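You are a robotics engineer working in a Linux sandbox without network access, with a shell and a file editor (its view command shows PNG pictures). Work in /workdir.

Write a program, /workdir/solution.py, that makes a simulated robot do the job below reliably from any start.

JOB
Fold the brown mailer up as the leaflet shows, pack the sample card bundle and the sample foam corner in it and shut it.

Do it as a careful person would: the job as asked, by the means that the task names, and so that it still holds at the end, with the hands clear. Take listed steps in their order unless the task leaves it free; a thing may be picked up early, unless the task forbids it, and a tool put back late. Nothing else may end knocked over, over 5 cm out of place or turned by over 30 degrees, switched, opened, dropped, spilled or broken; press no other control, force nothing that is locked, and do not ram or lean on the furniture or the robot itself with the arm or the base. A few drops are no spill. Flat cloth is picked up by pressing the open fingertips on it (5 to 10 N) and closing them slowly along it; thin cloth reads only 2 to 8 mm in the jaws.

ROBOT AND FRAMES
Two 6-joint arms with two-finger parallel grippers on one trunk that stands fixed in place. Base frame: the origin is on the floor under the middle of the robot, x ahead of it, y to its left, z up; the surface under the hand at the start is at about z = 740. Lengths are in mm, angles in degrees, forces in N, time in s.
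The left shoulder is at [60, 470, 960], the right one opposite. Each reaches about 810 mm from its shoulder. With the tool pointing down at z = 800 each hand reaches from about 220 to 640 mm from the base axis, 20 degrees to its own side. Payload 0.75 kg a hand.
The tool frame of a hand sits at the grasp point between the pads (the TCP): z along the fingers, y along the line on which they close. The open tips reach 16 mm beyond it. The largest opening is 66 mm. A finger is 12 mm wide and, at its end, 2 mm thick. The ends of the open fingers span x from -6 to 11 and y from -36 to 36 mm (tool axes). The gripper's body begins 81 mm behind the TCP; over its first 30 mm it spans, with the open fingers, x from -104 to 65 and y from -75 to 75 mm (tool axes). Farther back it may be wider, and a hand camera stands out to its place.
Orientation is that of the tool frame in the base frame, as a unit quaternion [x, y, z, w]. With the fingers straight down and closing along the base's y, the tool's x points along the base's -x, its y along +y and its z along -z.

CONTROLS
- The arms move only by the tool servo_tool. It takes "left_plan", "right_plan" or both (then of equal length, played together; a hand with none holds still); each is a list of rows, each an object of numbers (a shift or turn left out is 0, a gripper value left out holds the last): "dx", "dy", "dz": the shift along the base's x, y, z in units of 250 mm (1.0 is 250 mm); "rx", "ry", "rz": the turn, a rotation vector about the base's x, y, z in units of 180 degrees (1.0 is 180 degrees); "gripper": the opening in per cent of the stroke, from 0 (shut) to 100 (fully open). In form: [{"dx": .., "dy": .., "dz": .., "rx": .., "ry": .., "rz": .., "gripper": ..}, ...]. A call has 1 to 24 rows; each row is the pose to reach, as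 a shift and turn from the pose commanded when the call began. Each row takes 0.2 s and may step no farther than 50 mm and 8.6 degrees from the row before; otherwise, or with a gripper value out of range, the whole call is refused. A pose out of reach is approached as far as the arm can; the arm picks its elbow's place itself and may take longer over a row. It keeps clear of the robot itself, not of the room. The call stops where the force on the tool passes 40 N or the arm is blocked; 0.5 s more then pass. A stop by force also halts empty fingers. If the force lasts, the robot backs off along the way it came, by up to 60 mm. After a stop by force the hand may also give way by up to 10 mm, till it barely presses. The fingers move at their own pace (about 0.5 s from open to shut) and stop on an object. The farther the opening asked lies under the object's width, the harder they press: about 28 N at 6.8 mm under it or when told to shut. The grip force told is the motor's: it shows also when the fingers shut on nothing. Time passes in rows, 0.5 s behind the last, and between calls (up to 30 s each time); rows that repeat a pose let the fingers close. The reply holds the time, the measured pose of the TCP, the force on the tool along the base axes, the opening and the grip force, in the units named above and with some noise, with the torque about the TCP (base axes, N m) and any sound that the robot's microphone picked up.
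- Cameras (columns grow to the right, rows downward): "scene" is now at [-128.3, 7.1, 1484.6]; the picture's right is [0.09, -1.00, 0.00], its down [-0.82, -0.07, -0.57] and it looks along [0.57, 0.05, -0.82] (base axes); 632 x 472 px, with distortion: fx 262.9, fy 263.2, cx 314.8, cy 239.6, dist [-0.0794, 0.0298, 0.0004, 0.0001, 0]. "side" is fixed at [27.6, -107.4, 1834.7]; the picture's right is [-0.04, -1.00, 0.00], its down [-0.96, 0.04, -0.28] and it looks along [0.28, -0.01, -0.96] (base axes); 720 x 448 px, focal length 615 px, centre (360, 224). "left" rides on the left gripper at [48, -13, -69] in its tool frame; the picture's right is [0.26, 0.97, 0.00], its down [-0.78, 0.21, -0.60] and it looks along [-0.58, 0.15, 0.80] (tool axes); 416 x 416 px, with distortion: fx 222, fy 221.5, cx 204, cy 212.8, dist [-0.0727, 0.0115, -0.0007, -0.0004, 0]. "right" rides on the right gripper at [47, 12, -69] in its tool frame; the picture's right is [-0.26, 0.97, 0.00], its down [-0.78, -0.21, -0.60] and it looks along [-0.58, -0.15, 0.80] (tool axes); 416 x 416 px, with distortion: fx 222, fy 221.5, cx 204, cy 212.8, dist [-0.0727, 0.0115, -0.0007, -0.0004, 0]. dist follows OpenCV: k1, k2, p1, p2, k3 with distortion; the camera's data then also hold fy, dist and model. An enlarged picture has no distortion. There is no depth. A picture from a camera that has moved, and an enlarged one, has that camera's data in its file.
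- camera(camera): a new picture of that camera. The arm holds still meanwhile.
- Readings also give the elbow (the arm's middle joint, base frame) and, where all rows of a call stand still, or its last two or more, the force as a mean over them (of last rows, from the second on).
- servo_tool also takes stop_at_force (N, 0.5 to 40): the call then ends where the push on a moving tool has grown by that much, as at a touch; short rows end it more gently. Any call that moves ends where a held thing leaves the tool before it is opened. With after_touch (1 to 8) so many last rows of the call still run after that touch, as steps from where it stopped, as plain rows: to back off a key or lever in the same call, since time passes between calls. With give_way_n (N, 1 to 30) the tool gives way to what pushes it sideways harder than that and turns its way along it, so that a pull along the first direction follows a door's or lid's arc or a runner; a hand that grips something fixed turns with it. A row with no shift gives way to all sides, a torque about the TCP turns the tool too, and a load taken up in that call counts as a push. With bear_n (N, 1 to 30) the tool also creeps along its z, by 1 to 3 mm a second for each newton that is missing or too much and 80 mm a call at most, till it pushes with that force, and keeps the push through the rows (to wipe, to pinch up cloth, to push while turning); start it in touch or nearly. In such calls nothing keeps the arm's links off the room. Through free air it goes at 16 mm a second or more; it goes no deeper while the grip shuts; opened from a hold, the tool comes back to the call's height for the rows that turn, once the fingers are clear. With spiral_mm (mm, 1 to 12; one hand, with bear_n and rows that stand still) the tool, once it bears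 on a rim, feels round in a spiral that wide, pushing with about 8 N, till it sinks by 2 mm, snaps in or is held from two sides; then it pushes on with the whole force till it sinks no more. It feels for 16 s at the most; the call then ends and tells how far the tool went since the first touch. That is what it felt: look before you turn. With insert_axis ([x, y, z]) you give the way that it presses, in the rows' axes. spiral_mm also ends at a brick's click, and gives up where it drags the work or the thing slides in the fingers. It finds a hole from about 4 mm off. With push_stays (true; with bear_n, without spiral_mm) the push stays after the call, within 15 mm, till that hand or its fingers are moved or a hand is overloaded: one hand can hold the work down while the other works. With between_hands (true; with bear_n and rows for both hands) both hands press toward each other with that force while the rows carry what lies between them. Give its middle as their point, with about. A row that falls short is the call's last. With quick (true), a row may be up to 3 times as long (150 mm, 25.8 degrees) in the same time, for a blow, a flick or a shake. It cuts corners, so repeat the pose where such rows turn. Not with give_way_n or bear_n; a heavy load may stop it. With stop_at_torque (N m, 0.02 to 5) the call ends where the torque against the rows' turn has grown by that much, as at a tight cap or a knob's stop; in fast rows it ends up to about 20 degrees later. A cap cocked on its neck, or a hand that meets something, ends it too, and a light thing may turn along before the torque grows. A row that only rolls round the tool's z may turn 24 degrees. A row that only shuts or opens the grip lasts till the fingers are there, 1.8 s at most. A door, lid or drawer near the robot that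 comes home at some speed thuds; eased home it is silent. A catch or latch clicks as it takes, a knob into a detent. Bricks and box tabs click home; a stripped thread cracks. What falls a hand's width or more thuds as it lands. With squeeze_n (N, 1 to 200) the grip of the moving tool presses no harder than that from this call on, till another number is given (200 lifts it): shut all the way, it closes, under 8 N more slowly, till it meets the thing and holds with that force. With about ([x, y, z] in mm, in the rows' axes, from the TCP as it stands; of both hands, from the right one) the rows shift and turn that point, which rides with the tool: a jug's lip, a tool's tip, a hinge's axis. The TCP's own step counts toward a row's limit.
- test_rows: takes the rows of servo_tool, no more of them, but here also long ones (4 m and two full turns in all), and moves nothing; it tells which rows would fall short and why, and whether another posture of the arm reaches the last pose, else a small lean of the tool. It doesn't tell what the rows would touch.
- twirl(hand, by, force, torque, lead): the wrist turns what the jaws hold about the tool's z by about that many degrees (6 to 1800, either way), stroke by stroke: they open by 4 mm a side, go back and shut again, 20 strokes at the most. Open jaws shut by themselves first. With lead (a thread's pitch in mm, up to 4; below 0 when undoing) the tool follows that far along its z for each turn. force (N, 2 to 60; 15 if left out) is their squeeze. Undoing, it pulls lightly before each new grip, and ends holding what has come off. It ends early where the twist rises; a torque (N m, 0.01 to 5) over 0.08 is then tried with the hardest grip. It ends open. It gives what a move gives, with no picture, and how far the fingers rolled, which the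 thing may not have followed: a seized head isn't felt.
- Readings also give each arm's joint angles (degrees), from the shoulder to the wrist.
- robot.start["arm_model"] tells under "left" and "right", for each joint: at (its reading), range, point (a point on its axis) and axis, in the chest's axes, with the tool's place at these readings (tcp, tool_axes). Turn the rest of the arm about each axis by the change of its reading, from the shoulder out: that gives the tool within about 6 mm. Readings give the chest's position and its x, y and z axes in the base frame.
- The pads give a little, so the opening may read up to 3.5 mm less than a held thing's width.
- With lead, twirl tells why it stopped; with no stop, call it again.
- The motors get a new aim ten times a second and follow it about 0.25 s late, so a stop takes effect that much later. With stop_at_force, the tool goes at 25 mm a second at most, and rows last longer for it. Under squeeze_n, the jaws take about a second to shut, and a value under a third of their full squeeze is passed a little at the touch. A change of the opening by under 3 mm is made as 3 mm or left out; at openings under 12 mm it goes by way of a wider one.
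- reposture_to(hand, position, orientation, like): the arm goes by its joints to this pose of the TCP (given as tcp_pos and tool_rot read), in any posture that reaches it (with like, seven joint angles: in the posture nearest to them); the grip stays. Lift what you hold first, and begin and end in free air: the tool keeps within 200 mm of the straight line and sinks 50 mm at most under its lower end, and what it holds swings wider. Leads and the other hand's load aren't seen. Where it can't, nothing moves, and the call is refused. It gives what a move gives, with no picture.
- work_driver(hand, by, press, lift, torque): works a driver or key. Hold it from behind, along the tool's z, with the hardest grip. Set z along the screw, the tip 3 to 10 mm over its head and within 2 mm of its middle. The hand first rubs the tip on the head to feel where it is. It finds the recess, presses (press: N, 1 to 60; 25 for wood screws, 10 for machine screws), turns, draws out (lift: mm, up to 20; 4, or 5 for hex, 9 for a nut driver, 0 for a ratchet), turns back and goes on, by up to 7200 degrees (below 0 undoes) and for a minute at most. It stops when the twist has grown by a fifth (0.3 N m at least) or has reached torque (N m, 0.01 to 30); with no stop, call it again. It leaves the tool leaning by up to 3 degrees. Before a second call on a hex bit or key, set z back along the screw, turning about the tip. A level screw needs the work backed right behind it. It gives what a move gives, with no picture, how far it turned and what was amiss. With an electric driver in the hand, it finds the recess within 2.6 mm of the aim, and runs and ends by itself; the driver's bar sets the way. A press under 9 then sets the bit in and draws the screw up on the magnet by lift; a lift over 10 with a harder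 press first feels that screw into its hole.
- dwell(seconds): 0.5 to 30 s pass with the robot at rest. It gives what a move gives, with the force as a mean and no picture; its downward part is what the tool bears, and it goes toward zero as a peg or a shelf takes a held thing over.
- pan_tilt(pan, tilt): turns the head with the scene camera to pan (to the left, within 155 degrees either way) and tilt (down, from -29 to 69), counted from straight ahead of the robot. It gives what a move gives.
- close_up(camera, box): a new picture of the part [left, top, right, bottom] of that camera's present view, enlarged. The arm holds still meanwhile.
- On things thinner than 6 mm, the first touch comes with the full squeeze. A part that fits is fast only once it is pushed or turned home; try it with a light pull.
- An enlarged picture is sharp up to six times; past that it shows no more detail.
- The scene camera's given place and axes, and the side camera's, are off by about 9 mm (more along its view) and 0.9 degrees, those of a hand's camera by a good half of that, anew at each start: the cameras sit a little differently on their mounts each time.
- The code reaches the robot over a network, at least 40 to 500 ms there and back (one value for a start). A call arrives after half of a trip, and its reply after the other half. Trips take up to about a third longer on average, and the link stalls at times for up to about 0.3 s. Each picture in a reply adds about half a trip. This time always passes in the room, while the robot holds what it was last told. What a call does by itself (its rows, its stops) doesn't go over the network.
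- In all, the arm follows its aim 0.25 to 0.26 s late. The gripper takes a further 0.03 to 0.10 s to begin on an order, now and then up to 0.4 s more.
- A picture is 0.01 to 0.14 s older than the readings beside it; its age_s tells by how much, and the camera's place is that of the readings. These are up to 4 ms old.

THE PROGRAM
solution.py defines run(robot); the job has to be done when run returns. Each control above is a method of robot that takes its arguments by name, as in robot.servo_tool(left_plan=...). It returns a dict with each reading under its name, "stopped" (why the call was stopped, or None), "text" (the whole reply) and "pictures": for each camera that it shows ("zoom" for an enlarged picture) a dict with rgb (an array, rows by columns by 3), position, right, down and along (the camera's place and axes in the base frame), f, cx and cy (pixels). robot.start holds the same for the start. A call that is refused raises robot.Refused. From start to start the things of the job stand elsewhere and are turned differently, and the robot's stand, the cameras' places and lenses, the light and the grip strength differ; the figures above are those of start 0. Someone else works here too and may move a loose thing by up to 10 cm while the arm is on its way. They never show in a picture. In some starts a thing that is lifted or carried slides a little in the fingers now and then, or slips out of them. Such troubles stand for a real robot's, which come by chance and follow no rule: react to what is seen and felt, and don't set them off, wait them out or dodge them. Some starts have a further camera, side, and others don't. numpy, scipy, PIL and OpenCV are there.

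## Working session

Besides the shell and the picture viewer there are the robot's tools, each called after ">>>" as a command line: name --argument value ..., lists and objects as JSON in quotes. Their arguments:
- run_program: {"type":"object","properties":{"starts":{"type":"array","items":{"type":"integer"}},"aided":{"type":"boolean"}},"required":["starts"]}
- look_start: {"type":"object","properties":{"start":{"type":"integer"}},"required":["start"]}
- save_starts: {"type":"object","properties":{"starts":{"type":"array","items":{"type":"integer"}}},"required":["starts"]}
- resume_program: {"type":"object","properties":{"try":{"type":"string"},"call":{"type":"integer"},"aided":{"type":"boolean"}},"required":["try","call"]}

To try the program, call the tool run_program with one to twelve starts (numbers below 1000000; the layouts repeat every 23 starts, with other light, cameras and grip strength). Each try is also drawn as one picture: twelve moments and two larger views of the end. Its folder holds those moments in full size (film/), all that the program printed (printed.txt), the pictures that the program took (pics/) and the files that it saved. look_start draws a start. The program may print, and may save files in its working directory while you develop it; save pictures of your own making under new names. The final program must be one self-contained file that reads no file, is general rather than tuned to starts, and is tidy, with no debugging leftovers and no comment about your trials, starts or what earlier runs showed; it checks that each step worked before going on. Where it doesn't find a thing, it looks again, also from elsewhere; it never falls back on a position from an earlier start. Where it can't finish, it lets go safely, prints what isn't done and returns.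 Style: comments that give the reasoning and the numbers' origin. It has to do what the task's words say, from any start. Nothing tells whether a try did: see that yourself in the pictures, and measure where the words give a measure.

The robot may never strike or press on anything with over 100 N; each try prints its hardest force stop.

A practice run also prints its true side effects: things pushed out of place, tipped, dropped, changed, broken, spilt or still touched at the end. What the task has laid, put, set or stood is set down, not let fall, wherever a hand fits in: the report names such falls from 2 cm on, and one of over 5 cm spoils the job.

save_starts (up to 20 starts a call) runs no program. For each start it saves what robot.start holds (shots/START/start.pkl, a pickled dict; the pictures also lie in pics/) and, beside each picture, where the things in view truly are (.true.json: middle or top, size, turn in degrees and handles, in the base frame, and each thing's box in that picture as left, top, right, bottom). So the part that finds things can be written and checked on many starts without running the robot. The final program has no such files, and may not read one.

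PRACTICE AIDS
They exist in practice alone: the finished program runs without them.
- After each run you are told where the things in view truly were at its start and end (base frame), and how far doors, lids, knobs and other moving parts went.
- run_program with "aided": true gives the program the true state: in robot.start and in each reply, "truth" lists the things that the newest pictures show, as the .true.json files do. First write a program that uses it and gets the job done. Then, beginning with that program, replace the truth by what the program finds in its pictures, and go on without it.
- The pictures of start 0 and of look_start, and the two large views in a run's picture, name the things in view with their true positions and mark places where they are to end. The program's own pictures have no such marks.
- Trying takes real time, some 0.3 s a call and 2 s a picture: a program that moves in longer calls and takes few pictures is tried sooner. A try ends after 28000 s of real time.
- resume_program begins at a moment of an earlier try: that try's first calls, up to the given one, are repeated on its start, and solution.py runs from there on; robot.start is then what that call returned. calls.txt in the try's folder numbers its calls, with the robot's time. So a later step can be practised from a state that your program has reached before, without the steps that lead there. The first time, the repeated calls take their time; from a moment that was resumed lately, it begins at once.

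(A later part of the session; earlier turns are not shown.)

```bash
cd /workdir; cat src/i_pack.py src/j_job.py
```

```text
# ---------------------------------------------------------------- packing
class Grip:
    """A way to take a thing and lay it in the box: the spot gripped, in the thing's own frame, and where it goes."""

    def __init__(self, spot, place, turn):
        self.spot, self.place, self.turn = np.array([*spot, 0.0]), place, turn

    def axes(self, lean):
        """In the box the fingers close along X, and the hand leans forward to keep its camera off the lid."""
        return yawed(-self.turn) @ aim([0, lean, -1], [0, 1, 0])


LEAN = 0.28
# For each thing: the hand, the width gripped, the squeeze in N (foam dents easily) and the two grips that fit the box.
PACKING = {'card bundle': ('left', 52, 14, [Grip((0, 0), (-24, 0), 0), Grip((0, 0), (-24, 0), 180)]),
           'foam corner': ('right', 24, 7, [Grip((-23, 10), (39, -8), 0), Grip((10, -23), (39, 6), -90)])}
SURE = 0.66                          # a picture of the thing matches better than this; anything else matches worse
LIKELY = 0.45                        # enough close by, where the fingers hide a part and nothing else is in question


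class Packer(Folder):
    def find(self, name):
        """Looks over the whole table, then closely at the best match; the arms stand aside for a second look."""
        for aside in (0, 1):
            view = self.close_up(np.array([[x, y, 0] for x in (220, 700) for y in (-520, 520)]))
            thing = find_thing(view, name, np.array([450, 0, 0]), (230, 540))
            view = self.close_up(thing.middle + [[-90, -90, 0], [90, 90, 0], [-90, 90, 0], [90, -90, 0]])
            thing = find_thing(view, name, thing.middle, (21, 21))
            if thing.match > SURE:
                return thing
            self.swing(**{hand: Way(REST[hand] + [-40, -130 * SIDE[hand], 60], DOWN) for hand in HANDS})
        self.rest(*HANDS)
        return None

    def grip_way(self, thing, grip, lean, lift, opening=None, push=(0, 0, 0)):
        R = yawed(thing.yaw) @ grip.axes(lean)
        return Way(thing.world(grip.spot) + (4 + lift) * UP - R @ TIP, R, opening, push)

    def haul(self, thing, goal, grip, lean, lift):
        """The easiest level way from one place of a thing to another, turning either way round: margin and poses."""
        hand, turn, options = PACKING[thing.name][0], wrap(goal.yaw - thing.yaw), []
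        for turn in (turn, turn - 360 * np.sign(turn)):
            for delay in (1, 2.5):
                count = int(max(abs(turn) / 8, np.linalg.norm(goal.middle - thing.middle) / 30, 2))
                ways = [self.grip_way(Thing(thing.name, *(thing.middle + part * (goal.middle - thing.middle))[:2],
                                            thing.yaw + turn * part ** delay), grip, lean, lift) for part in np.linspace(0, 1, count + 1)]
                options.append((self.comfort(hand, [self.grip_way(thing, grip, lean, 0)] + ways) - abs(turn) / 60 - delay / 2, ways))
        return max(options, key=lambda option: option[0])

    def holds(self, name):
        hand, width = PACKING[name][:2]
        return 0.4 * width < self.arm[hand].width < width + 5

    def pick(self, thing, grip, lean):
        """Takes a thing off the table after a last look from the hand; False if it has gone or is not in the jaws."""
        hand, width, squeeze, _ = PACKING[thing.name]
        opening = min(OPEN, width + 22)
        above = Grip((0, 0), grip.place, grip.turn)      # from over its middle, no finger hides the thing
        self.swing(**{hand: self.grip_way(thing, above, lean, 130, OPEN)})
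        self.go(hand, self.grip_way(thing, above, lean, 60))
        seen = find_thing(self.hand_view(hand), thing.name, thing.middle, (30, 30))
        turn = wrap(seen.yaw - thing.yaw, 180 if thing.name == 'card bundle' else 360)
        self.say('pick', thing.name, seen.middle - thing.middle, turn, seen.match)
        if seen.match < LIKELY or np.linalg.norm(seen.middle - thing.middle) > 20 or abs(turn) > 15:
            return False
        thing.middle, thing.yaw = seen.middle, thing.yaw + turn
        self.go(hand, self.grip_way(thing, grip, lean, 40))
        self.settle(hand, self.grip_way(thing, grip, lean, 22, opening), 1.2)
        self.touch(hand, self.grip_way(thing, grip, lean, 0))
        self.touch(hand, self.grip_way(thing, grip, lean, 0, 0), squeeze_n=squeeze)
        self.say('gripped', self.arm[hand].width, self.where(hand))
        return self.holds(thing.name)

    def carry(self, name, ways, step=25):
        """Takes a thing along; False if it has left the jaws or has met something. A little sliding does no harm."""
        hand = PACKING[name][0]
        for _ in range(3):
            arrived = self.go(hand, *ways, step=step, free=False, carrying=True)
            if arrived or not self.holds(name) or 'left the tool' not in self.stopped:
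                return arrived and self.holds(name)
            ways = ways[np.argmin([np.linalg.norm(way.p - self.arm[hand].pose()[0]) for way in ways]):]
        return False

    def set_down(self, thing, grip, lean, opening):
        """Lowers what the hand holds onto the table or the box's floor and opens; False if it did not get there."""
        hand = PACKING[thing.name][0]
        self.carry(thing.name, [self.grip_way(thing, grip, lean, 2, push=-2 * UP)], 9)
        self.say('down', self.arm[hand].width, self.where(hand))
        if self.where(hand)[2] > 14:
            return False
        self.shift(hand, 0 * UP, opening, free=False)
        self.shift(hand, 25 * UP, free=False, step=9, squeeze_n=200)
        return True

    def lift_off(self, hand):
        """Straight up from whatever the hand did, sideways out from before the lid, and to rest."""
        if self.where(hand)[2] < 100:
            self.shift(hand, 0 * UP, OPEN, free=False, squeeze_n=200)
            self.shift(hand, (115 - self.where(hand)[2]) * UP, free=False, step=20)
        if abs(self.where(hand)[0]) < 200:
            self.shift(hand, [0, min(-50 - self.where(hand)[1], 0), 10])
            self.shift(hand, [SIDE[hand] * 240 - self.where(hand)[0], 0, 0])
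        self.rest(hand)

    def park(self, thing, spots):
        """Lays a thing down on the handiest of some free spots, turned so that it is easy to take again."""
        hand, _, _, grips = PACKING[thing.name]
        options = []
        for lean in (LEAN, 0.6, -0.3):
            for grip in grips:
                for spot in spots:
                    # The hand's camera points forward and outward, 60 degrees from where it points in the box.
                    goal = Thing(thing.name, *spot, grip.turn - 90 - 60 * SIDE[hand])
                    margin, ways = self.haul(thing, goal, grip, lean, 14)
                    options.append((min(margin, 10) - 2 * (lean != LEAN), ways, goal, grip, lean))
        margin, ways, goal, grip, lean = max(options, key=lambda option: option[0])
        self.say('park', thing.name, margin, goal.middle, lean)
        if margin < -12:
            raise Failed(f'the {thing.name} is out of reach')
        if self.pick(thing, grip, lean):
            if self.carry(thing.name, self.haul(thing, goal, grip, lean, 14)[1]):
                self.set_down(goal, grip, lean, OPEN)
        self.lift_off(hand)

    def in_box(self, name, place, turn):
        return Thing(name, *self.mailer.world([*place, 0])[:2], self.mailer.yaw + turn)

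    def ways_into_box(self, thing, grip):
        """Low over the table to the side of the box, so that a slip is no fall, and only then up and over the wall."""
        hand = PACKING[thing.name][0]
        goal = self.in_box(thing.name, grip.place, grip.turn)
        beside = self.in_box(thing.name, (SIDE[hand] * 285, -8), grip.turn)
        margin, ways = self.haul(thing, beside, grip, LEAN, 14)
        near = self.in_box(thing.name, (SIDE[hand] * 160, -8), grip.turn)
        # A lid wing that is folded in stands over the side wall, so the way leads round in front of it.
        detour = [(SIDE[hand] * X, -50) for X in (128, 45) if self.mailer.folds[f'{hand} wing'] > 15]
        high = [near] + [self.in_box(thing.name, place, grip.turn) for place in detour] + [goal]
        return margin, ways, [self.grip_way(near, grip, LEAN, 14)] + [self.grip_way(t, grip, LEAN, 78) for t in high], goal

    def load(self, thing):
        """One attempt to lay a thing in the box; True if it was let go there."""
        hand, width, _, grips = PACKING[thing.name]
        margin, grip = max(((self.ways_into_box(thing, grip)[0], grip) for grip in grips), key=lambda option: option[0])
        self.say('load', thing.name, margin)
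        if margin < -5:
            self.park(thing, self.free_spots(thing, self.mailer.world([[x, y, 0] for x in (-230, 0, 230) for y in (-60, 60)])))
            return False
        if self.pick(thing, grip, LEAN) and self.carry(thing.name, self.ways_into_box(thing, grip)[1]):
            self.look()
            _, low, high, goal = self.ways_into_box(thing, grip)
            if self.carry(thing.name, low[-1:] + high):
                self.note('over')
                if self.set_down(goal, grip, LEAN, width + 8):
                    self.shift(hand, 75 * UP, step=20)
                    return True
            if self.holds(thing.name):
                # Something is in the way: back to the table, so that nothing falls.
                self.shift(hand, max(90 - self.where(hand)[2], 0) * UP, free=False)
                self.carry(thing.name, high[-2::-1] + low[-1:])
        self.lift_off(hand)
        return False

    def inspect(self, hand, name):
        """Looks into the box with a hand's camera."""
        R = aim([0, LEAN, -1], [0, 1, 0])
        if abs(self.where(hand)[0]) > 100:
            self.swing(**{hand: self.way([SIDE[hand] * 230, -50, 115], R, OPEN)})
            self.go(hand, self.way([SIDE[hand] * 20, -50, 115], R))
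        self.go(hand, self.way([SIDE[hand] * 20, -12, 105], R, OPEN))
        return find_thing(self.hand_view(hand), name, self.mailer.world([0, 0, 0]), (66, 66), THICK + BOARD, CARD)

    def make_room(self, bundle):
        """Pushes the bundle to the left; the open fingers could not put it that near the wall."""
        X, Y, _ = self.mailer.local(bundle.middle)

        def at(x, z):
            return self.way([x, np.clip(Y, -8, 3), z], aim([0, LEAN, -1], [0, 1, 0]), 0)

        self.go('left', at(X + 42, 100), at(X + 42, 30))
        self.touch('left', at(X + 42, 9), at(-16, 9))
        self.note('pushed')
        self.touch('left', at(-8, 12))
        self.go('left', at(-8, 110))

    def is_inside(self, thing):
        return thing.match > LIKELY and (np.abs(self.mailer.local(thing.corners())[:, :2]) < [92, 62]).all()

    def free_spots(self, thing, keep_off):
        """The nearest few spots on the thing's side of the table that are clear of some points and of the leaflet."""
        s = -SIDE[PACKING[thing.name][0]]
        spots = np.array([(x, s * y, 0) for x in range(290, 600, 40) for y in range(200, 520, 40)], float)
        room = np.array([min(np.linalg.norm((keep_off - spot)[:, :2], axis=1).min() - 105, self.room.off_leaflet(spot) - 120,
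                             depth_in(self.room.table, spot)[0] - 65, 0) for spot in spots])
        cost = np.linalg.norm(spots - thing.middle, axis=1) + np.linalg.norm(spots - [380, s * 400, 0], axis=1) - 10 * room
        return spots[np.argsort(cost)[:4], :2]

    def put_aside(self, name, keep_off):
        """Moves a thing if it lies within 40 mm of where the mailer will be; on a crowded table less must do."""
        for gap in (40, 8, 8, 8, 8, 8):
            thing = self.find(name)
            if thing is None:
                raise Failed(f'the {name} was not found')
            if np.linalg.norm((keep_off[:, None] - thing.corners())[..., :2], axis=2).min() > gap:
                return
            self.park(thing, self.free_spots(thing, keep_off))
        raise Failed(f'the {name} could not be put out of the way')

    def pack(self, name):
        """Gets a thing into the box and returns it as seen there."""
        hand = PACKING[name][0]
        for _ in range(7):
            self.look()
            thing = self.find(name)
            if thing and not self.is_inside(thing):
                if not self.load(thing):
                    continue
            thing = self.inspect(hand, name)
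            self.say('inspected', self.mailer.local(thing.middle), wrap(thing.yaw - self.mailer.yaw), thing.match)
            if self.is_inside(thing):
                return thing
            self.lift_off(hand)
        raise Failed(f'the {name} is not in the box')


# ---------------------------------------------------------------- the job
class Job(Packer):
    def work_place(self, x, y, yaw, footholds):
        """The place nearest to x, y at which the fingertips find the table under the given spots of the mailer."""
        def cost(place):
            short = 6 - depth_in(self.room.table, place.world([(*spot, 0) for spot in footholds])).min()
            return 20 * max(short, 0) + 2 * abs(place.x - x) + abs(place.y - y)

        return min((Mailer(x + dx, y + dy, yaw) for dx in range(0, 31, 10) for dy in range(-100, 1, 10)), key=cost)

    @staticmethod
    def swept(stations):
        """Points of the flat blank's outline as it is slid through some places."""
        corners = np.vstack([panel['outline'] for panel in PANELS.values()])
        corners = np.c_[corners, np.zeros(len(corners))]
        return np.vstack([a.toward(b, part).world(corners) for a, b in zip(stations, stations[1:]) for part in np.linspace(0.15, 1, 7)])

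    def route(self, goal):
        """Places to slide the blank through so that its lid passes the leaflet."""
        start = self.mailer
        routes = [[goal]] + [[Mailer(start.x, y, yaw), goal] for y in (goal.y, goal.y + 45) for yaw in (start.yaw, goal.yaw)]
        return max(routes, key=lambda route: min(self.room.off_leaflet(self.swept([start] + route)), 10) - 2 * len(route))

    def clear(self):
        for hand in HANDS:
            if self.arm[hand].push.any():
                self.let_go(hand)
        self.rest(*HANDS)

    def attempt(self, act):
        """Does a step, anew if the mailer was moved meanwhile, and takes the hands away; the caller checks the result.

        One stop may be the joints' friction; at the second the step is broken off.
        """
        for _ in range(4):
            trouble, self.patience = None, 1
            try:
                act()
            except (Moved, Blocked) as reason:
                trouble = reason
            self.patience = np.inf
            if trouble:
                self.say('TROUBLE', trouble)
                self.retreat()
            self.clear()
            if not isinstance(trouble, Moved):
                return
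            self.look()
        raise trouble

    def crease(self, name, least, expected, place, act, tries=3):
        """Works a crease, with the mailer in its place, until it is seen to stay folded by at least so much."""
        while self.mailer.folds[name] < least:
            if tries == 0:
                raise Failed(f'the {name} panel does not stay folded')
            tries -= 1
            self.attempt(lambda: (self.place(place), act()))
            self.look(expected, [name])

    def loosen(self, name, least, most, hand, place, crease, outward, camera, span):
        """Lifts a flat panel toward most degrees, again and again, until it stays off the table by least."""
        def act():
            self.first_lift(hand, self.grip_at(crease, outward, camera), span, min(54, most - max(self.mailer.folds[name], 0)))

        self.crease(name, least, {name: least + 5}, place, act, 6)

    def make_space(self):
        self.for_back = self.work_place(338, 112, -65, [(60, -120), (-150, 178)])
        self.for_front = self.work_place(395, 10, -90, [(-232, -26), (232, -26), (-125, -95), (125, -95)])
        self.for_box = self.work_place(345, self.for_front.y, -90, [(-235, 0), (235, 0)])
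        self.for_ears = Mailer(self.for_box.x - 7, self.for_box.y, -94)
        route = self.route(self.for_back)
        lying = self.swept([self.mailer] + route)
        later = self.swept([self.for_back, self.for_front, self.for_box])
        for name in PACKING:
            self.put_aside(name, np.vstack([lying, later[later[:, 0] < 540]]))
        self.look()
        for place in self.route(self.for_back)[:-1]:
            self.place(place, 25)

    def raise_back_wall(self):
        def act():
            self.hold('right', (75, -41), aim([-0.75, 0, -1], [0, -1, 0]), 20)
            if self.mailer.folds['back'] < 16:
                self.hook_lid()
            self.fold_back()

        # The front wall's first lift needs the room that the lid will take.
        self.loosen('front', 22, 68, 'left', self.for_back, (60, -HALF_Y), (0, -1), [-1, 0, 0], 63)
        self.loosen('left wing', 10, 45, 'left', self.for_back, (-82, 178), (-1, 0), [0, 1, 0], 56)
        self.crease('back', 44, {'back': 58}, self.for_back, act)

    def raise_front_wall(self):
        def act():
            self.hold('right', (76, 20), aim([-0.75, 0.05, -1], [1, 0, 0]), 19)
            if self.mailer.folds['front'] > 42 or self.raise_front('left'):
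                self.overfold_front('left')

        # So do the first lifts of the inner walls need the room that the ears will take.
        for hand, s in SIDE.items():
            self.loosen(f'{hand} inner', 14, 60, hand, self.for_front, (s * 163.1, -26), (s, 0), [0, -1, 0], 63)
        self.crease('front', 72, {'front': 84, 'left front ear': -30, 'right front ear': -30}, self.for_front, act)

    def fold_ears(self):
        beside_left = ((-75, 30), aim([0.75, 0, -1], [-0.87, -0.5, 0]))
        for hand, wall, place, fold, holder in (
                ('left', 'front', self.for_front, self.fold_front_ear, ((66, 5), aim([-0.7, 0, -1], [1, 0, 0]))),
                ('right', 'front', self.for_front, self.fold_front_ear, beside_left),
                ('right', 'back', self.for_ears, self.fold_back_ear, beside_left),
                ('left', 'back', self.for_ears, self.fold_back_ear, ((20, 0), aim([-0.2, 0, -1], [-1, 0, 0])))):
            ear = f'{hand} {wall} ear'
            self.crease(ear, 68, {ear: 86}, place, lambda: (self.hold(OTHER[hand], *holder, 20), fold(hand)))

    def build_right(self):
        self.clamp_ear('left')
        self.roll_side('right')
        self.shift('left', 0 * UP, 30)
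        self.shift('left', [0, -25, 110])

    def build_left(self):
        self.hold('right', (46, 2), aim([-0.22, 0.28, -1], [0, 1, 0]), 24)
        if self.mailer.folds['left outer'] < 20:
            self.raise_side('left')
        self.roll_side('left')
        self.shift('right', [4, 0, 14], step=6, free=False)
        self.shift('right', [25, -15, 75])
        self.shift('right', [60, -40, 20])

    def build_side(self, hand, roll):
        outer, top, inner = (f'{hand} {part}' for part in ('outer', 'top', 'inner'))
        upright = dict.fromkeys((outer, top, inner, 'front', 'back', f'{hand} front ear', f'{hand} back ear'), 90)

        def act():
            # Under a wall that has sprung back there is no room for a finger to slide the mailer by.
            self.place(self.for_front, 12 if self.mailer.folds[top] < 20 else 40)
            roll()
            self.seat_side(hand)
            self.shift(hand, 0 * UP, OPEN)
            self.shift(hand, [0, -20, 90])

        for _ in range(3):
            # A wall that is not locked springs back, its top strip creased or not, and so does the back wall.
            back = min(self.mailer.folds['back'] + 8, 90)
            sprung = [{outer: 50, top: 39, inner: 71, 'back': back}, {outer: 50, top: 2, inner: 64, 'back': back}]
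            self.attempt(act)
            if self.look_among([upright, {}] + sprung, [f'{hand} wing']) is upright:
                # The tabs have caught; a push on the middle of the wall takes them right home.
                self.attempt(lambda: self.hold_wall(hand, -10, 24))
                return self.look(upright)
            self.look({}, [outer, 'back'])
        raise Failed(f'the {hand} wall is not locked')

    def build_right_side(self):
        def act():
            self.hold('left', (-12, 0), aim([0.22, 0, -1], [1, -0.2, 0]), 22)
            self.raise_side('right')

        self.crease('right outer', 20, {'right outer': 34}, self.for_front, act)
        self.look({}, ['back'])
        self.build_side('right', self.build_right)

    def pack_both(self):
        self.place(self.for_box)
        self.make_room(self.pack('card bundle'))
        self.lift_off('left')
        self.pack('foam corner')
        self.lift_off('right')
        self.look()

    def crease_lid(self):
        def right_wing():
            self.hold_wall('left', -20, 20)
            self.pinch_wing('right')
            self.release_wing('right')

        def left_wing_and_flap():
            self.hold_wall('right', -20, 20)
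            self.pinch_wing('left')
            self.touch('left', Way(*self.arm['left'].pose(), 0, -7 * UP))
            self.let_go('right')
            self.fold_flap('right')
            self.rest('right')
            self.release_wing('left')

        self.crease('right wing', 80, {'right wing': 93}, self.for_box, right_wing)
        self.crease('flap', 48, {'left wing': 95, 'flap': 64}, self.for_box, left_wing_and_flap)

    def is_shut(self):
        """Shut, the top is one evenly lit plane, and nothing brown stands out beyond the box's outline."""
        view = self.look({'lid': 90, 'flap': 90})
        top = np.stack(np.broadcast_arrays(np.arange(-70, 71, 2), np.arange(-46, 47, 4)[:, None], 66), -1)
        rows = np.percentile(sample(view.bright, view.project(self.mailer.world(top))), 80, axis=1)      # passes over the print
        _, pixels, across, outline = seen_edges(view, self.mailer)
        around = sample(view.brown, (pixels + 9 * view.scale(self.mailer) * across)[outline, None])
        self.say('shut?', rows.min() / rows.max(), (around > 0.08).mean())
        return rows.min() > 0.85 * rows.max() and (around > 0.08).mean() < 0.06

    def shut(self):
        for _ in range(3):
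            self.attempt(lambda: (self.place(self.for_box), self.hold_edge('left', -10, 18), self.shut_lid('right')))
            if self.is_shut():
                return
            self.look({'lid': 45, 'flap': 70}, ['lid', 'flap'])
            self.mailer.folds['lid'] = min(self.mailer.folds['lid'], 50)
        raise Failed('the lid is not shut')

    def steps(self):
        return [('cal', 'finding the mailer', self.prepare),
                ('space', 'making room', self.make_space),
                ('back', 'raising the back wall', self.raise_back_wall),
                ('front', 'raising the front wall', self.raise_front_wall),
                ('ears', 'folding the ears in', self.fold_ears),
                ('right', 'locking the right wall', self.build_right_side),
                ('left', 'locking the left wall', lambda: self.build_side('left', self.build_left)),
                ('packed', 'packing the card bundle and the foam corner', self.pack_both),
                ('wings', 'folding the wings and the flap in', self.crease_lid),
                ('shut', 'shutting the lid', self.shut)]

    def back_off(self):
        """Lets go by undoing the last moves, which also puts back what a hand carries, and takes the hands away."""
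        self.patience = np.inf
        with contextlib.suppress(Failed, self.robot.Refused):
            self.retreat()
            for hand in HANDS:
                self.reposture(hand, REST[hand], DOWN)


def run(robot):
    job = Job(robot)
    steps = job.steps()
    for number, (_, _, step) in enumerate(steps):
        try:
            step()
        except (Failed, robot.Refused) as reason:
            job.back_off()
            print(f'Stopped: {reason}. Not done:', ', '.join(title for _, title, _ in steps[number:]) + '.')
            return
    print('The mailer is folded, packed and shut.')
```

```bash
cd /workdir; cat src/a_geom.py src/b_model.py src/d_arm.py
```

```text
import contextlib
import itertools
import re

import cv2
import numpy as np
from scipy.optimize import least_squares
from scipy.spatial.transform import Rotation

HANDS = ('left', 'right')
SIDE = {'left': -1, 'right': 1}      # sign of the mailer's X on that hand's side
OTHER = {'left': 'right', 'right': 'left'}
# All work is done in the base frame lowered onto the table top.
TABLE = np.array([0.0, 0.0, 740.0])


class Failed(Exception):
    """A step could not be done; the text says which."""


class Moved(Failed):
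    """The mailer is not where the hands went for it."""


class Blocked(Failed):
    """A hand keeps running into something."""


def unit(v):
    v = np.asarray(v, float)
    return v / np.linalg.norm(v)


def spin(vector):
    """Rotation matrix of a rotation vector in radians."""
    return cv2.Rodrigues(np.asarray(vector, float))[0]


def rot(axis, degrees):
    return spin(unit(axis) * np.radians(degrees))


def turn_between(R0, R1):
    return Rotation.from_matrix(R1 @ R0.T).as_rotvec()


def yawed(degrees):
    return rot([0, 0, 1], degrees)


def aim(fingers, camera):
    """Tool orientation with the fingers along one direction and the camera side (+x) toward another."""
    z = unit(fingers)
    y = unit(np.cross(z, camera))
    return np.c_[np.cross(y, z), y, z]


def wrap(degrees, period=360):
    return (degrees + period / 2) % period - period / 2


# ---------------------------------------------------------------- the mailer
# Mailer frame: origin under the middle of the base, X along it to the right, Y toward the lid.
BOARD = 3.0
HALF_X, HALF_Y = 93.2, 56.6          # creases of the side walls and of the front and back wall


def make_panels():
    """The flat blank's panels: parent, crease and outline in mm; 'cut' lists the free edges."""
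    panels = {}

    def add(name, parent, crease, outward, outline, cut):
        panels[name] = dict(parent=parent, crease=np.array([*crease, BOARD / 2]),
                            axis=np.cross([*outward, 0], [0, 0, 1.0]), outline=np.array(outline, float), cut=cut)

    def arc(x, y, r, first, last, n):
        return [(x + r * np.cos(a), y + r * np.sin(a)) for a in np.radians(np.linspace(first, last, n))]

    add('base', None, (0, 0), (1, 0), [(-93.2, -56.6), (93.2, -56.6), (93.2, 56.6), (-93.2, 56.6)], [])
    add('front', 'base', (0, -56.6), (0, -1),
        [(-90, -56.6), (-90, -119)] + arc(0, -119, 11, 180, 0, 5) + [(90, -119), (90, -56.6)], range(1, 7))
    add('back', 'base', (0, 56.6), (0, 1), [(90, 56.6), (90, 119.5), (-90, 119.5), (-90, 56.6)], [])
    add('lid', 'back', (0, 119.5), (0, 1), [(82, 119.5), (82, 229), (-82, 229), (-82, 119.5)], [])
    add('flap', 'lid', (0, 229), (0, 1),
        [(78, 229)] + arc(58, 267, 20, 0, 90, 4) + arc(-58, 267, 20, 90, 180, 4) + [(-78, 229)], range(9))
    for hand, s in SIDE.items():
        def add_side(name, parent, x, outline, cut):
            add(f'{hand} {name}', parent, (s * x, 0), (s, 0), [(s * a, b) for a, b in outline], cut)

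        add_side('outer', 'base', 93.2, [(93.2, -58), (156.3, -58), (156.3, 58), (93.2, 58)], [0, 2])
        add_side('top', f'{hand} outer', 156.3, [(156.3, -54), (163.1, -54), (163.1, 54), (156.3, 54)], [])
        add_side('inner', f'{hand} top', 163.1,
                 [(163.1, -54)] + [(225.4, y) for y in (-51, -42, -18, 18, 42, 51)] + [(163.1, 54)], [0, 1, 3, 5, 6])
        for t, wall in ((-1, 'front'), (1, 'back')):
            add_side(f'{wall} ear', wall, 90,
                     [(90, t * 59.5), (143, t * 59.5), (143, t * 101), (118, t * 115), (90, t * 117)], range(4))
        add_side('wing', 'lid', 82,
                 [(82, 121.5), (100, 126), (116, 136), (129, 151), (137, 168), (137, 203), (82, 223)], range(6))
    return panels


PANELS = make_panels()


class Mailer:
    """Where the mailer lies and how far each crease is folded (degrees, inward)."""

    def __init__(self, x, y, yaw, folds=None):
        self.x, self.y, self.yaw = x, y, yaw
        self.folds = {name: 0.0 for name in PANELS if name != 'base'} | (folds or {})

    def but(self, folds=None):
        return Mailer(self.x, self.y, self.yaw, self.folds | (folds or {}))

    def toward(self, goal, part):
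        return Mailer(self.x + part * (goal.x - self.x), self.y + part * (goal.y - self.y),
                      self.yaw + part * wrap(goal.yaw - self.yaw), self.folds)

    def off(self, other):
        """The larger of the shift and of what the turn makes at the side walls, in mm."""
        return max(np.hypot(other.x - self.x, other.y - self.y), 120 * np.radians(abs(wrap(other.yaw - self.yaw))))

    @property
    def axes(self):
        return yawed(self.yaw)

    def world(self, point):
        return np.asarray(point, float) @ self.axes.T + [self.x, self.y, 0]

    def local(self, point):
        return (np.asarray(point, float) - [self.x, self.y, 0]) @ self.axes

    def placed(self):
        """For each panel the rotation and shift that carry it from the flat blank into the room."""
        out = {'base': (self.axes, np.array([self.x, self.y, 0.0]))}
        for name, fold in self.folds.items():
            panel = PANELS[name]
            R, t = out[panel['parent']]
            Q = spin(panel['axis'] * np.radians(fold))
            out[name] = (R @ Q, t + R @ (panel['crease'] - Q @ panel['crease']))
        return out

    def on(self, name, x, y):
        """Mailer-frame place of the point of a panel that lies at x, y in the flat blank."""
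        R, t = self.placed()[name]
        return self.local(R @ [x, y, BOARD / 2] + t)


# ---------------------------------------------------------------- the arms
JOINTS = [0, 1, 3, 4, 5, 6]          # the third of the seven readings is a fixed joint
OPEN = 66.0
TIP = np.array([2.5, 0.0, 16.0])     # middle between the finger ends, in the tool frame
# The soft joints: degrees of give for each N m, and the usual size of three causes of lag with how much they vary:
# a constant, a sag for each N m of gravity, and friction (which at the shoulder grows with the load).
GIVE = np.radians([0.75, 0.26, 0.27, 0.7, 0.55, 0.7])
USUAL_LAG = np.radians([[0, 0, 0.25], [0.35, 0.09, 0.6], [0, 0.19, 0.55], [0, 0.4, 0.23], [0, 0.3, 0.25], [0, 0, 0.38]])
LAG_SPREAD = np.radians([0.3, 0.05, 0.12])
LAG_NOISE = np.radians(0.25)


class Way:
    """A pose of the TCP to pass through, the opening (None keeps it) and the force to exert there."""

    def __init__(self, p, R, opening=None, push=(0, 0, 0)):
        self.p, self.R, self.opening, self.push = np.asarray(p, float), R, opening, np.asarray(push, float)


class Arm:
    """One arm's kinematics, the errors of its readings, and how its soft joints lag behind their command."""

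    def __init__(self, hand, start):
        model, chest = start['arm_model'][hand], np.array(start['chest position']) - TABLE
        self.hand = hand
        self.rest = np.radians(np.array(model['at'])[JOINTS])
        self.limits = np.radians(np.array(model['range'])[JOINTS])
        self.points = np.array(model['point'])[JOINTS] + chest
        self.axes = np.array([unit(a) for a in np.array(model['axis'])[JOINTS]])
        self.tcp = np.array(model['tcp']) + chest
        self.tool = Rotation.from_matrix(np.array(model['tool_axes']).T).as_matrix()
        self.errors = np.zeros(18)       # joint zeros; shift and turn of the arm's foot; the same of its camera
        self.lag_terms, self.lag_doubt = USUAL_LAG.copy(), np.array([np.diag(LAG_SPREAD ** 2)] * 6)
        self.read(start)
        self.wanted, self.command, self.heading = self.q, self.q, np.zeros(6)
        self.opening, self.push, self.synced = OPEN, np.zeros(3), False
        self.trim = np.zeros(3)          # a local correction of the aim
        self.trail = []                  # the commands and openings since the hand was last in free air

    def read(self, reply):
        self.q = np.radians(np.array(reply[self.hand + '_joint angles'])[JOINTS])
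        self.force = np.array(reply[self.hand + '_force'])
        self.width = reply[self.hand + '_gripper_width']

    def chain(self, q):
        """TCP, tool axes, joint places and joint axes as the robot itself reckons them."""
        R, t, points, axes = np.eye(3), np.zeros(3), [], []
        for point, axis, angle in zip(self.points, self.axes, q - self.rest):
            points.append(R @ point + t)
            axes.append(R @ axis)
            Q = spin(axis * angle)
            R, t = R @ Q, t + R @ (point - Q @ point)
        return R @ self.tcp + t, R @ self.tool, np.array(points), np.array(axes)

    def pose(self, q=None, errors=None):
        """The true TCP and tool axes at these joint readings."""
        errors = self.errors if errors is None else errors
        p, R = self.chain((self.q if q is None else q) + errors[:6])[:2]
        Q = spin(errors[9:12])
        return self.points[1] + errors[6:9] + Q @ (p - self.points[1]), Q @ R

    def solve(self, p, R, q, limited=True):
        """Joint readings near q for a true pose, or None where it is out of reach."""
        for _ in range(40):
            p1, R1 = self.pose(q)
            miss = np.r_[p - p1, 200 * turn_between(R1, R)]      # 200 mm: from the wrist to the TCP
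            if np.abs(miss).max() < 0.05:
                return q if not limited or ((q > self.limits[:, 0]) & (q < self.limits[:, 1])).all() else None
            tcp, _, points, axes = self.chain(q + self.errors[:6])
            J = np.r_[np.cross(axes, tcp - points).T, 200 * axes.T]
            step = np.linalg.solve(J.T @ J + 4 * np.eye(6), J.T @ miss)
            q = q + step * min(1, 0.4 / np.abs(step).max())
        return None

    def posture(self, p, R, bend=1):
        """The posture for a pose: elbow up, and the wrist bent downward (1) or upward (-1)."""
        away = p - self.points[0]
        waist = np.arctan2(away[1], away[0]) * np.sign(self.axes[0, 2])
        q = self.solve(p, R, np.r_[waist, np.radians([10, 100, 0, 70, 0])], limited=False)
        if q is None:
            return None
        if wrap(q[4], 2 * np.pi) * bend < 0:
            q = q * [1, 1, 1, 1, -1, 1] + [0, 0, 0, np.pi, 0, np.pi]
        return self.solve(p, R, wrap(q, 2 * np.pi))

    def load(self, q):
        """Gravity's torque on the joints, from rough link masses (kg); only its change with posture matters."""
        p, R, points, axes = self.chain(q)
        masses = ((0.8, 1, 0.3 * points[1] + 0.7 * points[2]), (0.55, 2, 0.4 * points[2] + 0.6 * points[3]),
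                  (0.4, 3, 0.4 * points[3] + 0.6 * points[4]), (0.85, 5, p - 110 * R[:, 2]))
        torque = np.zeros(6)
        for mass, last, centre in masses:
            torque[:last + 1] += mass * (axes * np.cross(centre - points, [0, 0, -0.00981])).sum(1)[:last + 1]
        return torque

    def lag_causes(self, q, heading):
        load = self.load(q)
        return np.c_[np.ones(6), load, -heading * np.array([1, 0.08 + 0.142 * abs(load[1]), 1, 1, 1, 1])]

    def lag(self, q, heading):
        """Reading minus command in free air, for joints that last moved in the given senses."""
        return (self.lag_terms * self.lag_causes(q, heading)).sum(1)

    def learn(self, joints):
        """Refines the lag terms of these joints with the lag now read (a Kalman update)."""
        causes, surprise = self.lag_causes(self.q, self.heading), self.q - self.command - self.lag(self.q, self.heading)
        for k in np.flatnonzero(joints):
            gain = self.lag_doubt[k] @ causes[k] / (causes[k] @ self.lag_doubt[k] @ causes[k] + LAG_NOISE ** 2)
            self.lag_terms[k] += gain * np.clip(surprise[k], -3 * LAG_NOISE, 3 * LAG_NOISE)
            self.lag_doubt[k] -= np.outer(gain, causes[k] @ self.lag_doubt[k])

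    def lead(self, q, push):
        """How far the joints must be commanded beyond q for the fingertips to exert a force."""
        p, R, points, axes = self.chain(q)
        return GIVE * (np.cross(axes, p + R @ TIP - points) @ push) / 1000


def between(pose0, pose1, step, turn, least=1):
    """Evenly spaced poses after pose0 up to pose1, at most step mm and turn degrees apart."""
    (p0, R0), (p1, R1) = pose0, pose1
    v = turn_between(R0, R1)
    n = int(max(1, least, np.ceil(np.linalg.norm(p1 - p0) / step), np.ceil(np.degrees(np.linalg.norm(v)) / turn)))
    return [(p0 + (p1 - p0) * i / n, spin(v * i / n) @ R0) for i in range(1, n + 1)]


class Arms:
    """Moves both arms along true poses; each joint is commanded ahead by its sag and friction."""

    def __init__(self, robot):
        self.robot = robot
        self.arm = {hand: Arm(hand, robot.start) for hand in HANDS}
        self.reply, self.clicks, self.stopped = robot.start, 0, ''
        self.patience = np.inf           # how many more stops the present step may meet
        self.order = list(HANDS)         # the hand that moved last comes first

    def take(self, reply):
        self.reply = reply
        self.clicks += str(reply.get('heard', '')).count('click')
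        for arm in self.arm.values():
            arm.read(reply)
        return reply

    def reposture(self, hand, p, R, bend=1):
        """Goes to a pose by the robot's own joint move; after this the command is known in absolute terms."""
        arm = self.arm[hand]
        q = arm.posture(p, R, bend)
        if q is None:
            raise Failed(f'the {hand} arm does not reach {np.round(p + TABLE)}')
        command = q - arm.lag(q, 0)
        p, R = arm.chain(command)[:2]
        self.take(self.robot.reposture_to(hand=hand, position=(p + TABLE).tolist(), orientation=Rotation.from_matrix(R).as_quat().tolist(),
                                          like=np.insert(np.degrees(command), 2, 0).tolist()))
        arm.command, arm.wanted, arm.push, arm.trim, arm.synced, arm.trail = command, q, np.zeros(3), np.zeros(3), True, []

    def rows(self, commands):
        """Rows for the first commands, as many as one call takes, and how many commands are done after each."""
        plans, done = {hand: [] for hand in commands}, []
        begin = last = {hand: self.arm[hand].chain(self.arm[hand].command)[:2] for hand in commands}
        for i in range(max(map(len, commands.values()))):
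            now = {hand: path[min(i, len(path) - 1)] for hand, path in commands.items()}
            poses = {hand: self.arm[hand].chain(q)[:2] for hand, (q, _) in now.items()}
            steps = {hand: between(last[hand], poses[hand], 49, 8.5) for hand in commands}
            count = max(map(len, steps.values()))
            if len(done) + count > 24:
                break
            for hand, (p0, R0) in begin.items():
                for p, R in steps[hand] + steps[hand][-1:] * (count - len(steps[hand])):
                    values = np.r_[(p - p0) / 250, turn_between(R0, R) / np.pi]
                    plans[hand].append(dict(zip(('dx', 'dy', 'dz', 'rx', 'ry', 'rz'), values.tolist())))
                    if now[hand][1] is not None:
                        plans[hand][-1]['gripper'] = float(100 * now[hand][1] / OPEN)
            done += [i] * (count - 1) + [i + 1]
            last = poses
        return {hand + '_plan': plan for hand, plan in plans.items()}, done

    def play(self, commands, carrying=False, **options):
        """Sends lists of (joint command, opening); returns False if the robot was stopped on the way."""
        moving = list(commands)
        while True:
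            plans, done = self.rows(commands)
            reply = self.take(self.robot.servo_tool(**plans, **options))
            stopped, short = reply['stopped'], re.search(r'(left|right) hand out of reach.*', reply['text'])
            row = re.search(r'row (\d+)', stopped or (short[0] if short else ''))
            count = max(1, done[min(int(row[1]), len(done)) - 1] if row else done[-1])
            for hand, path in commands.items():
                arm = self.arm[hand]
                for arm.command, opening in path[:count]:
                    arm.opening = arm.opening if opening is None else opening
                    arm.trail.append((arm.command, arm.opening))
            if short and not stopped:
                # The robot ends a call at a row that it cannot reach, and its command is then a little off ours.
                self.say('SHORT', short[0][50:])
                for hand in moving:
                    arm = self.arm[hand]
                    arm.wanted, arm.synced = arm.q, arm.synced and hand != short[1]
                self.stopped = short[0]
                return False
            if not stopped and count >= max(map(len, commands.values())):
                return True
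            commands = {hand: path[count:] or path[-1:] for hand, path in commands.items()}
            if not stopped:
                continue
            # A stop resets the commands of both arms, so a hand that holds still has to take up its push again.
            still = {hand: [(arm.command, None)] * 2 for hand, arm in self.arm.items() if hand not in moving}
            for arm in self.arm.values():
                arm.command, arm.synced = arm.q - arm.lag(arm.q, 0), False
            commands |= still
            # A panel that slides along the fingers is also reported as a lost load; that is no reason to stop.
            if carrying or 'left the tool' not in stopped:
                for hand in moving:
                    self.arm[hand].wanted, self.arm[hand].push = self.arm[hand].q, np.zeros(3)
                if still:
                    self.play(still)
                self.stopped = stopped
                return False

    def move(self, ways, step=40, turn=7, free=True, steady=False, **options):
        """Moves hands through lists of Ways, in rows of step mm and turn degrees; free says that nothing is touched."""
        commands, ends = {}, {}
        for hand, way in ways.items():
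            arm, commands[hand] = self.arm[hand], []
            q, heading, push, run = arm.wanted, arm.heading, arm.push, np.zeros(6)
            last, goal = arm.pose(q), q + arm.lead(q, push)
            for point in way:
                p, next_push = point.p + arm.trim, point.push
                # A push grows by 4 N a row at most, so that the lagging arm lands softly.
                poses = between(last, (p, point.R), step, turn, np.ceil(np.abs(next_push - push).max() / 4))
                for pose, force in zip(poses, np.linspace(push, next_push, len(poses) + 1)[1:]):
                    q = arm.solve(*pose, q)
                    if q is None:
                        raise Failed(f'the {hand} arm does not reach {np.round(pose[0] + TABLE)}')
                    change = q + arm.lead(q, force) - goal
                    goal = goal + change
                    heading = heading if steady else np.clip(heading + change / np.radians(0.08), -1, 1)
                    run = np.where(run * change >= 0, run, 0) + change
                    commands[hand].append((goal - arm.lag(q, heading), point.opening))
                last, push = (p, point.R), next_push
            ends[hand] = q, heading, push, run
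        self.order.sort(key=lambda hand: hand not in ways)
        if not self.play(commands, **options):
            self.patience -= 1
            if self.patience < 0:
                raise Blocked(f'the {self.order[0]} hand is blocked')
            return False
        for hand, (q, heading, push, run) in ends.items():
            arm = self.arm[hand]
            arm.wanted, arm.heading, arm.push = q, heading, push
            if free and arm.synced and not push.any():
                # Only a joint that has run clear of its sticking range tells anything about its lag.
                arm.learn(np.abs(run) > np.radians(0.7))
        return True

    def retreat(self):
        """Takes the hands back into free air the way they came, first the one that moved last."""
        for hand in self.order:
            arm = self.arm[hand]
            if len(arm.trail) > 1:
                here = np.argmin([np.linalg.norm(arm.pose(q + arm.lag(q, 0))[0] - arm.pose()[0]) for q, _ in arm.trail])
                self.play({hand: arm.trail[here::-1]}, squeeze_n=200)
                arm.wanted, arm.push, arm.trail = arm.q, np.zeros(3), []
```

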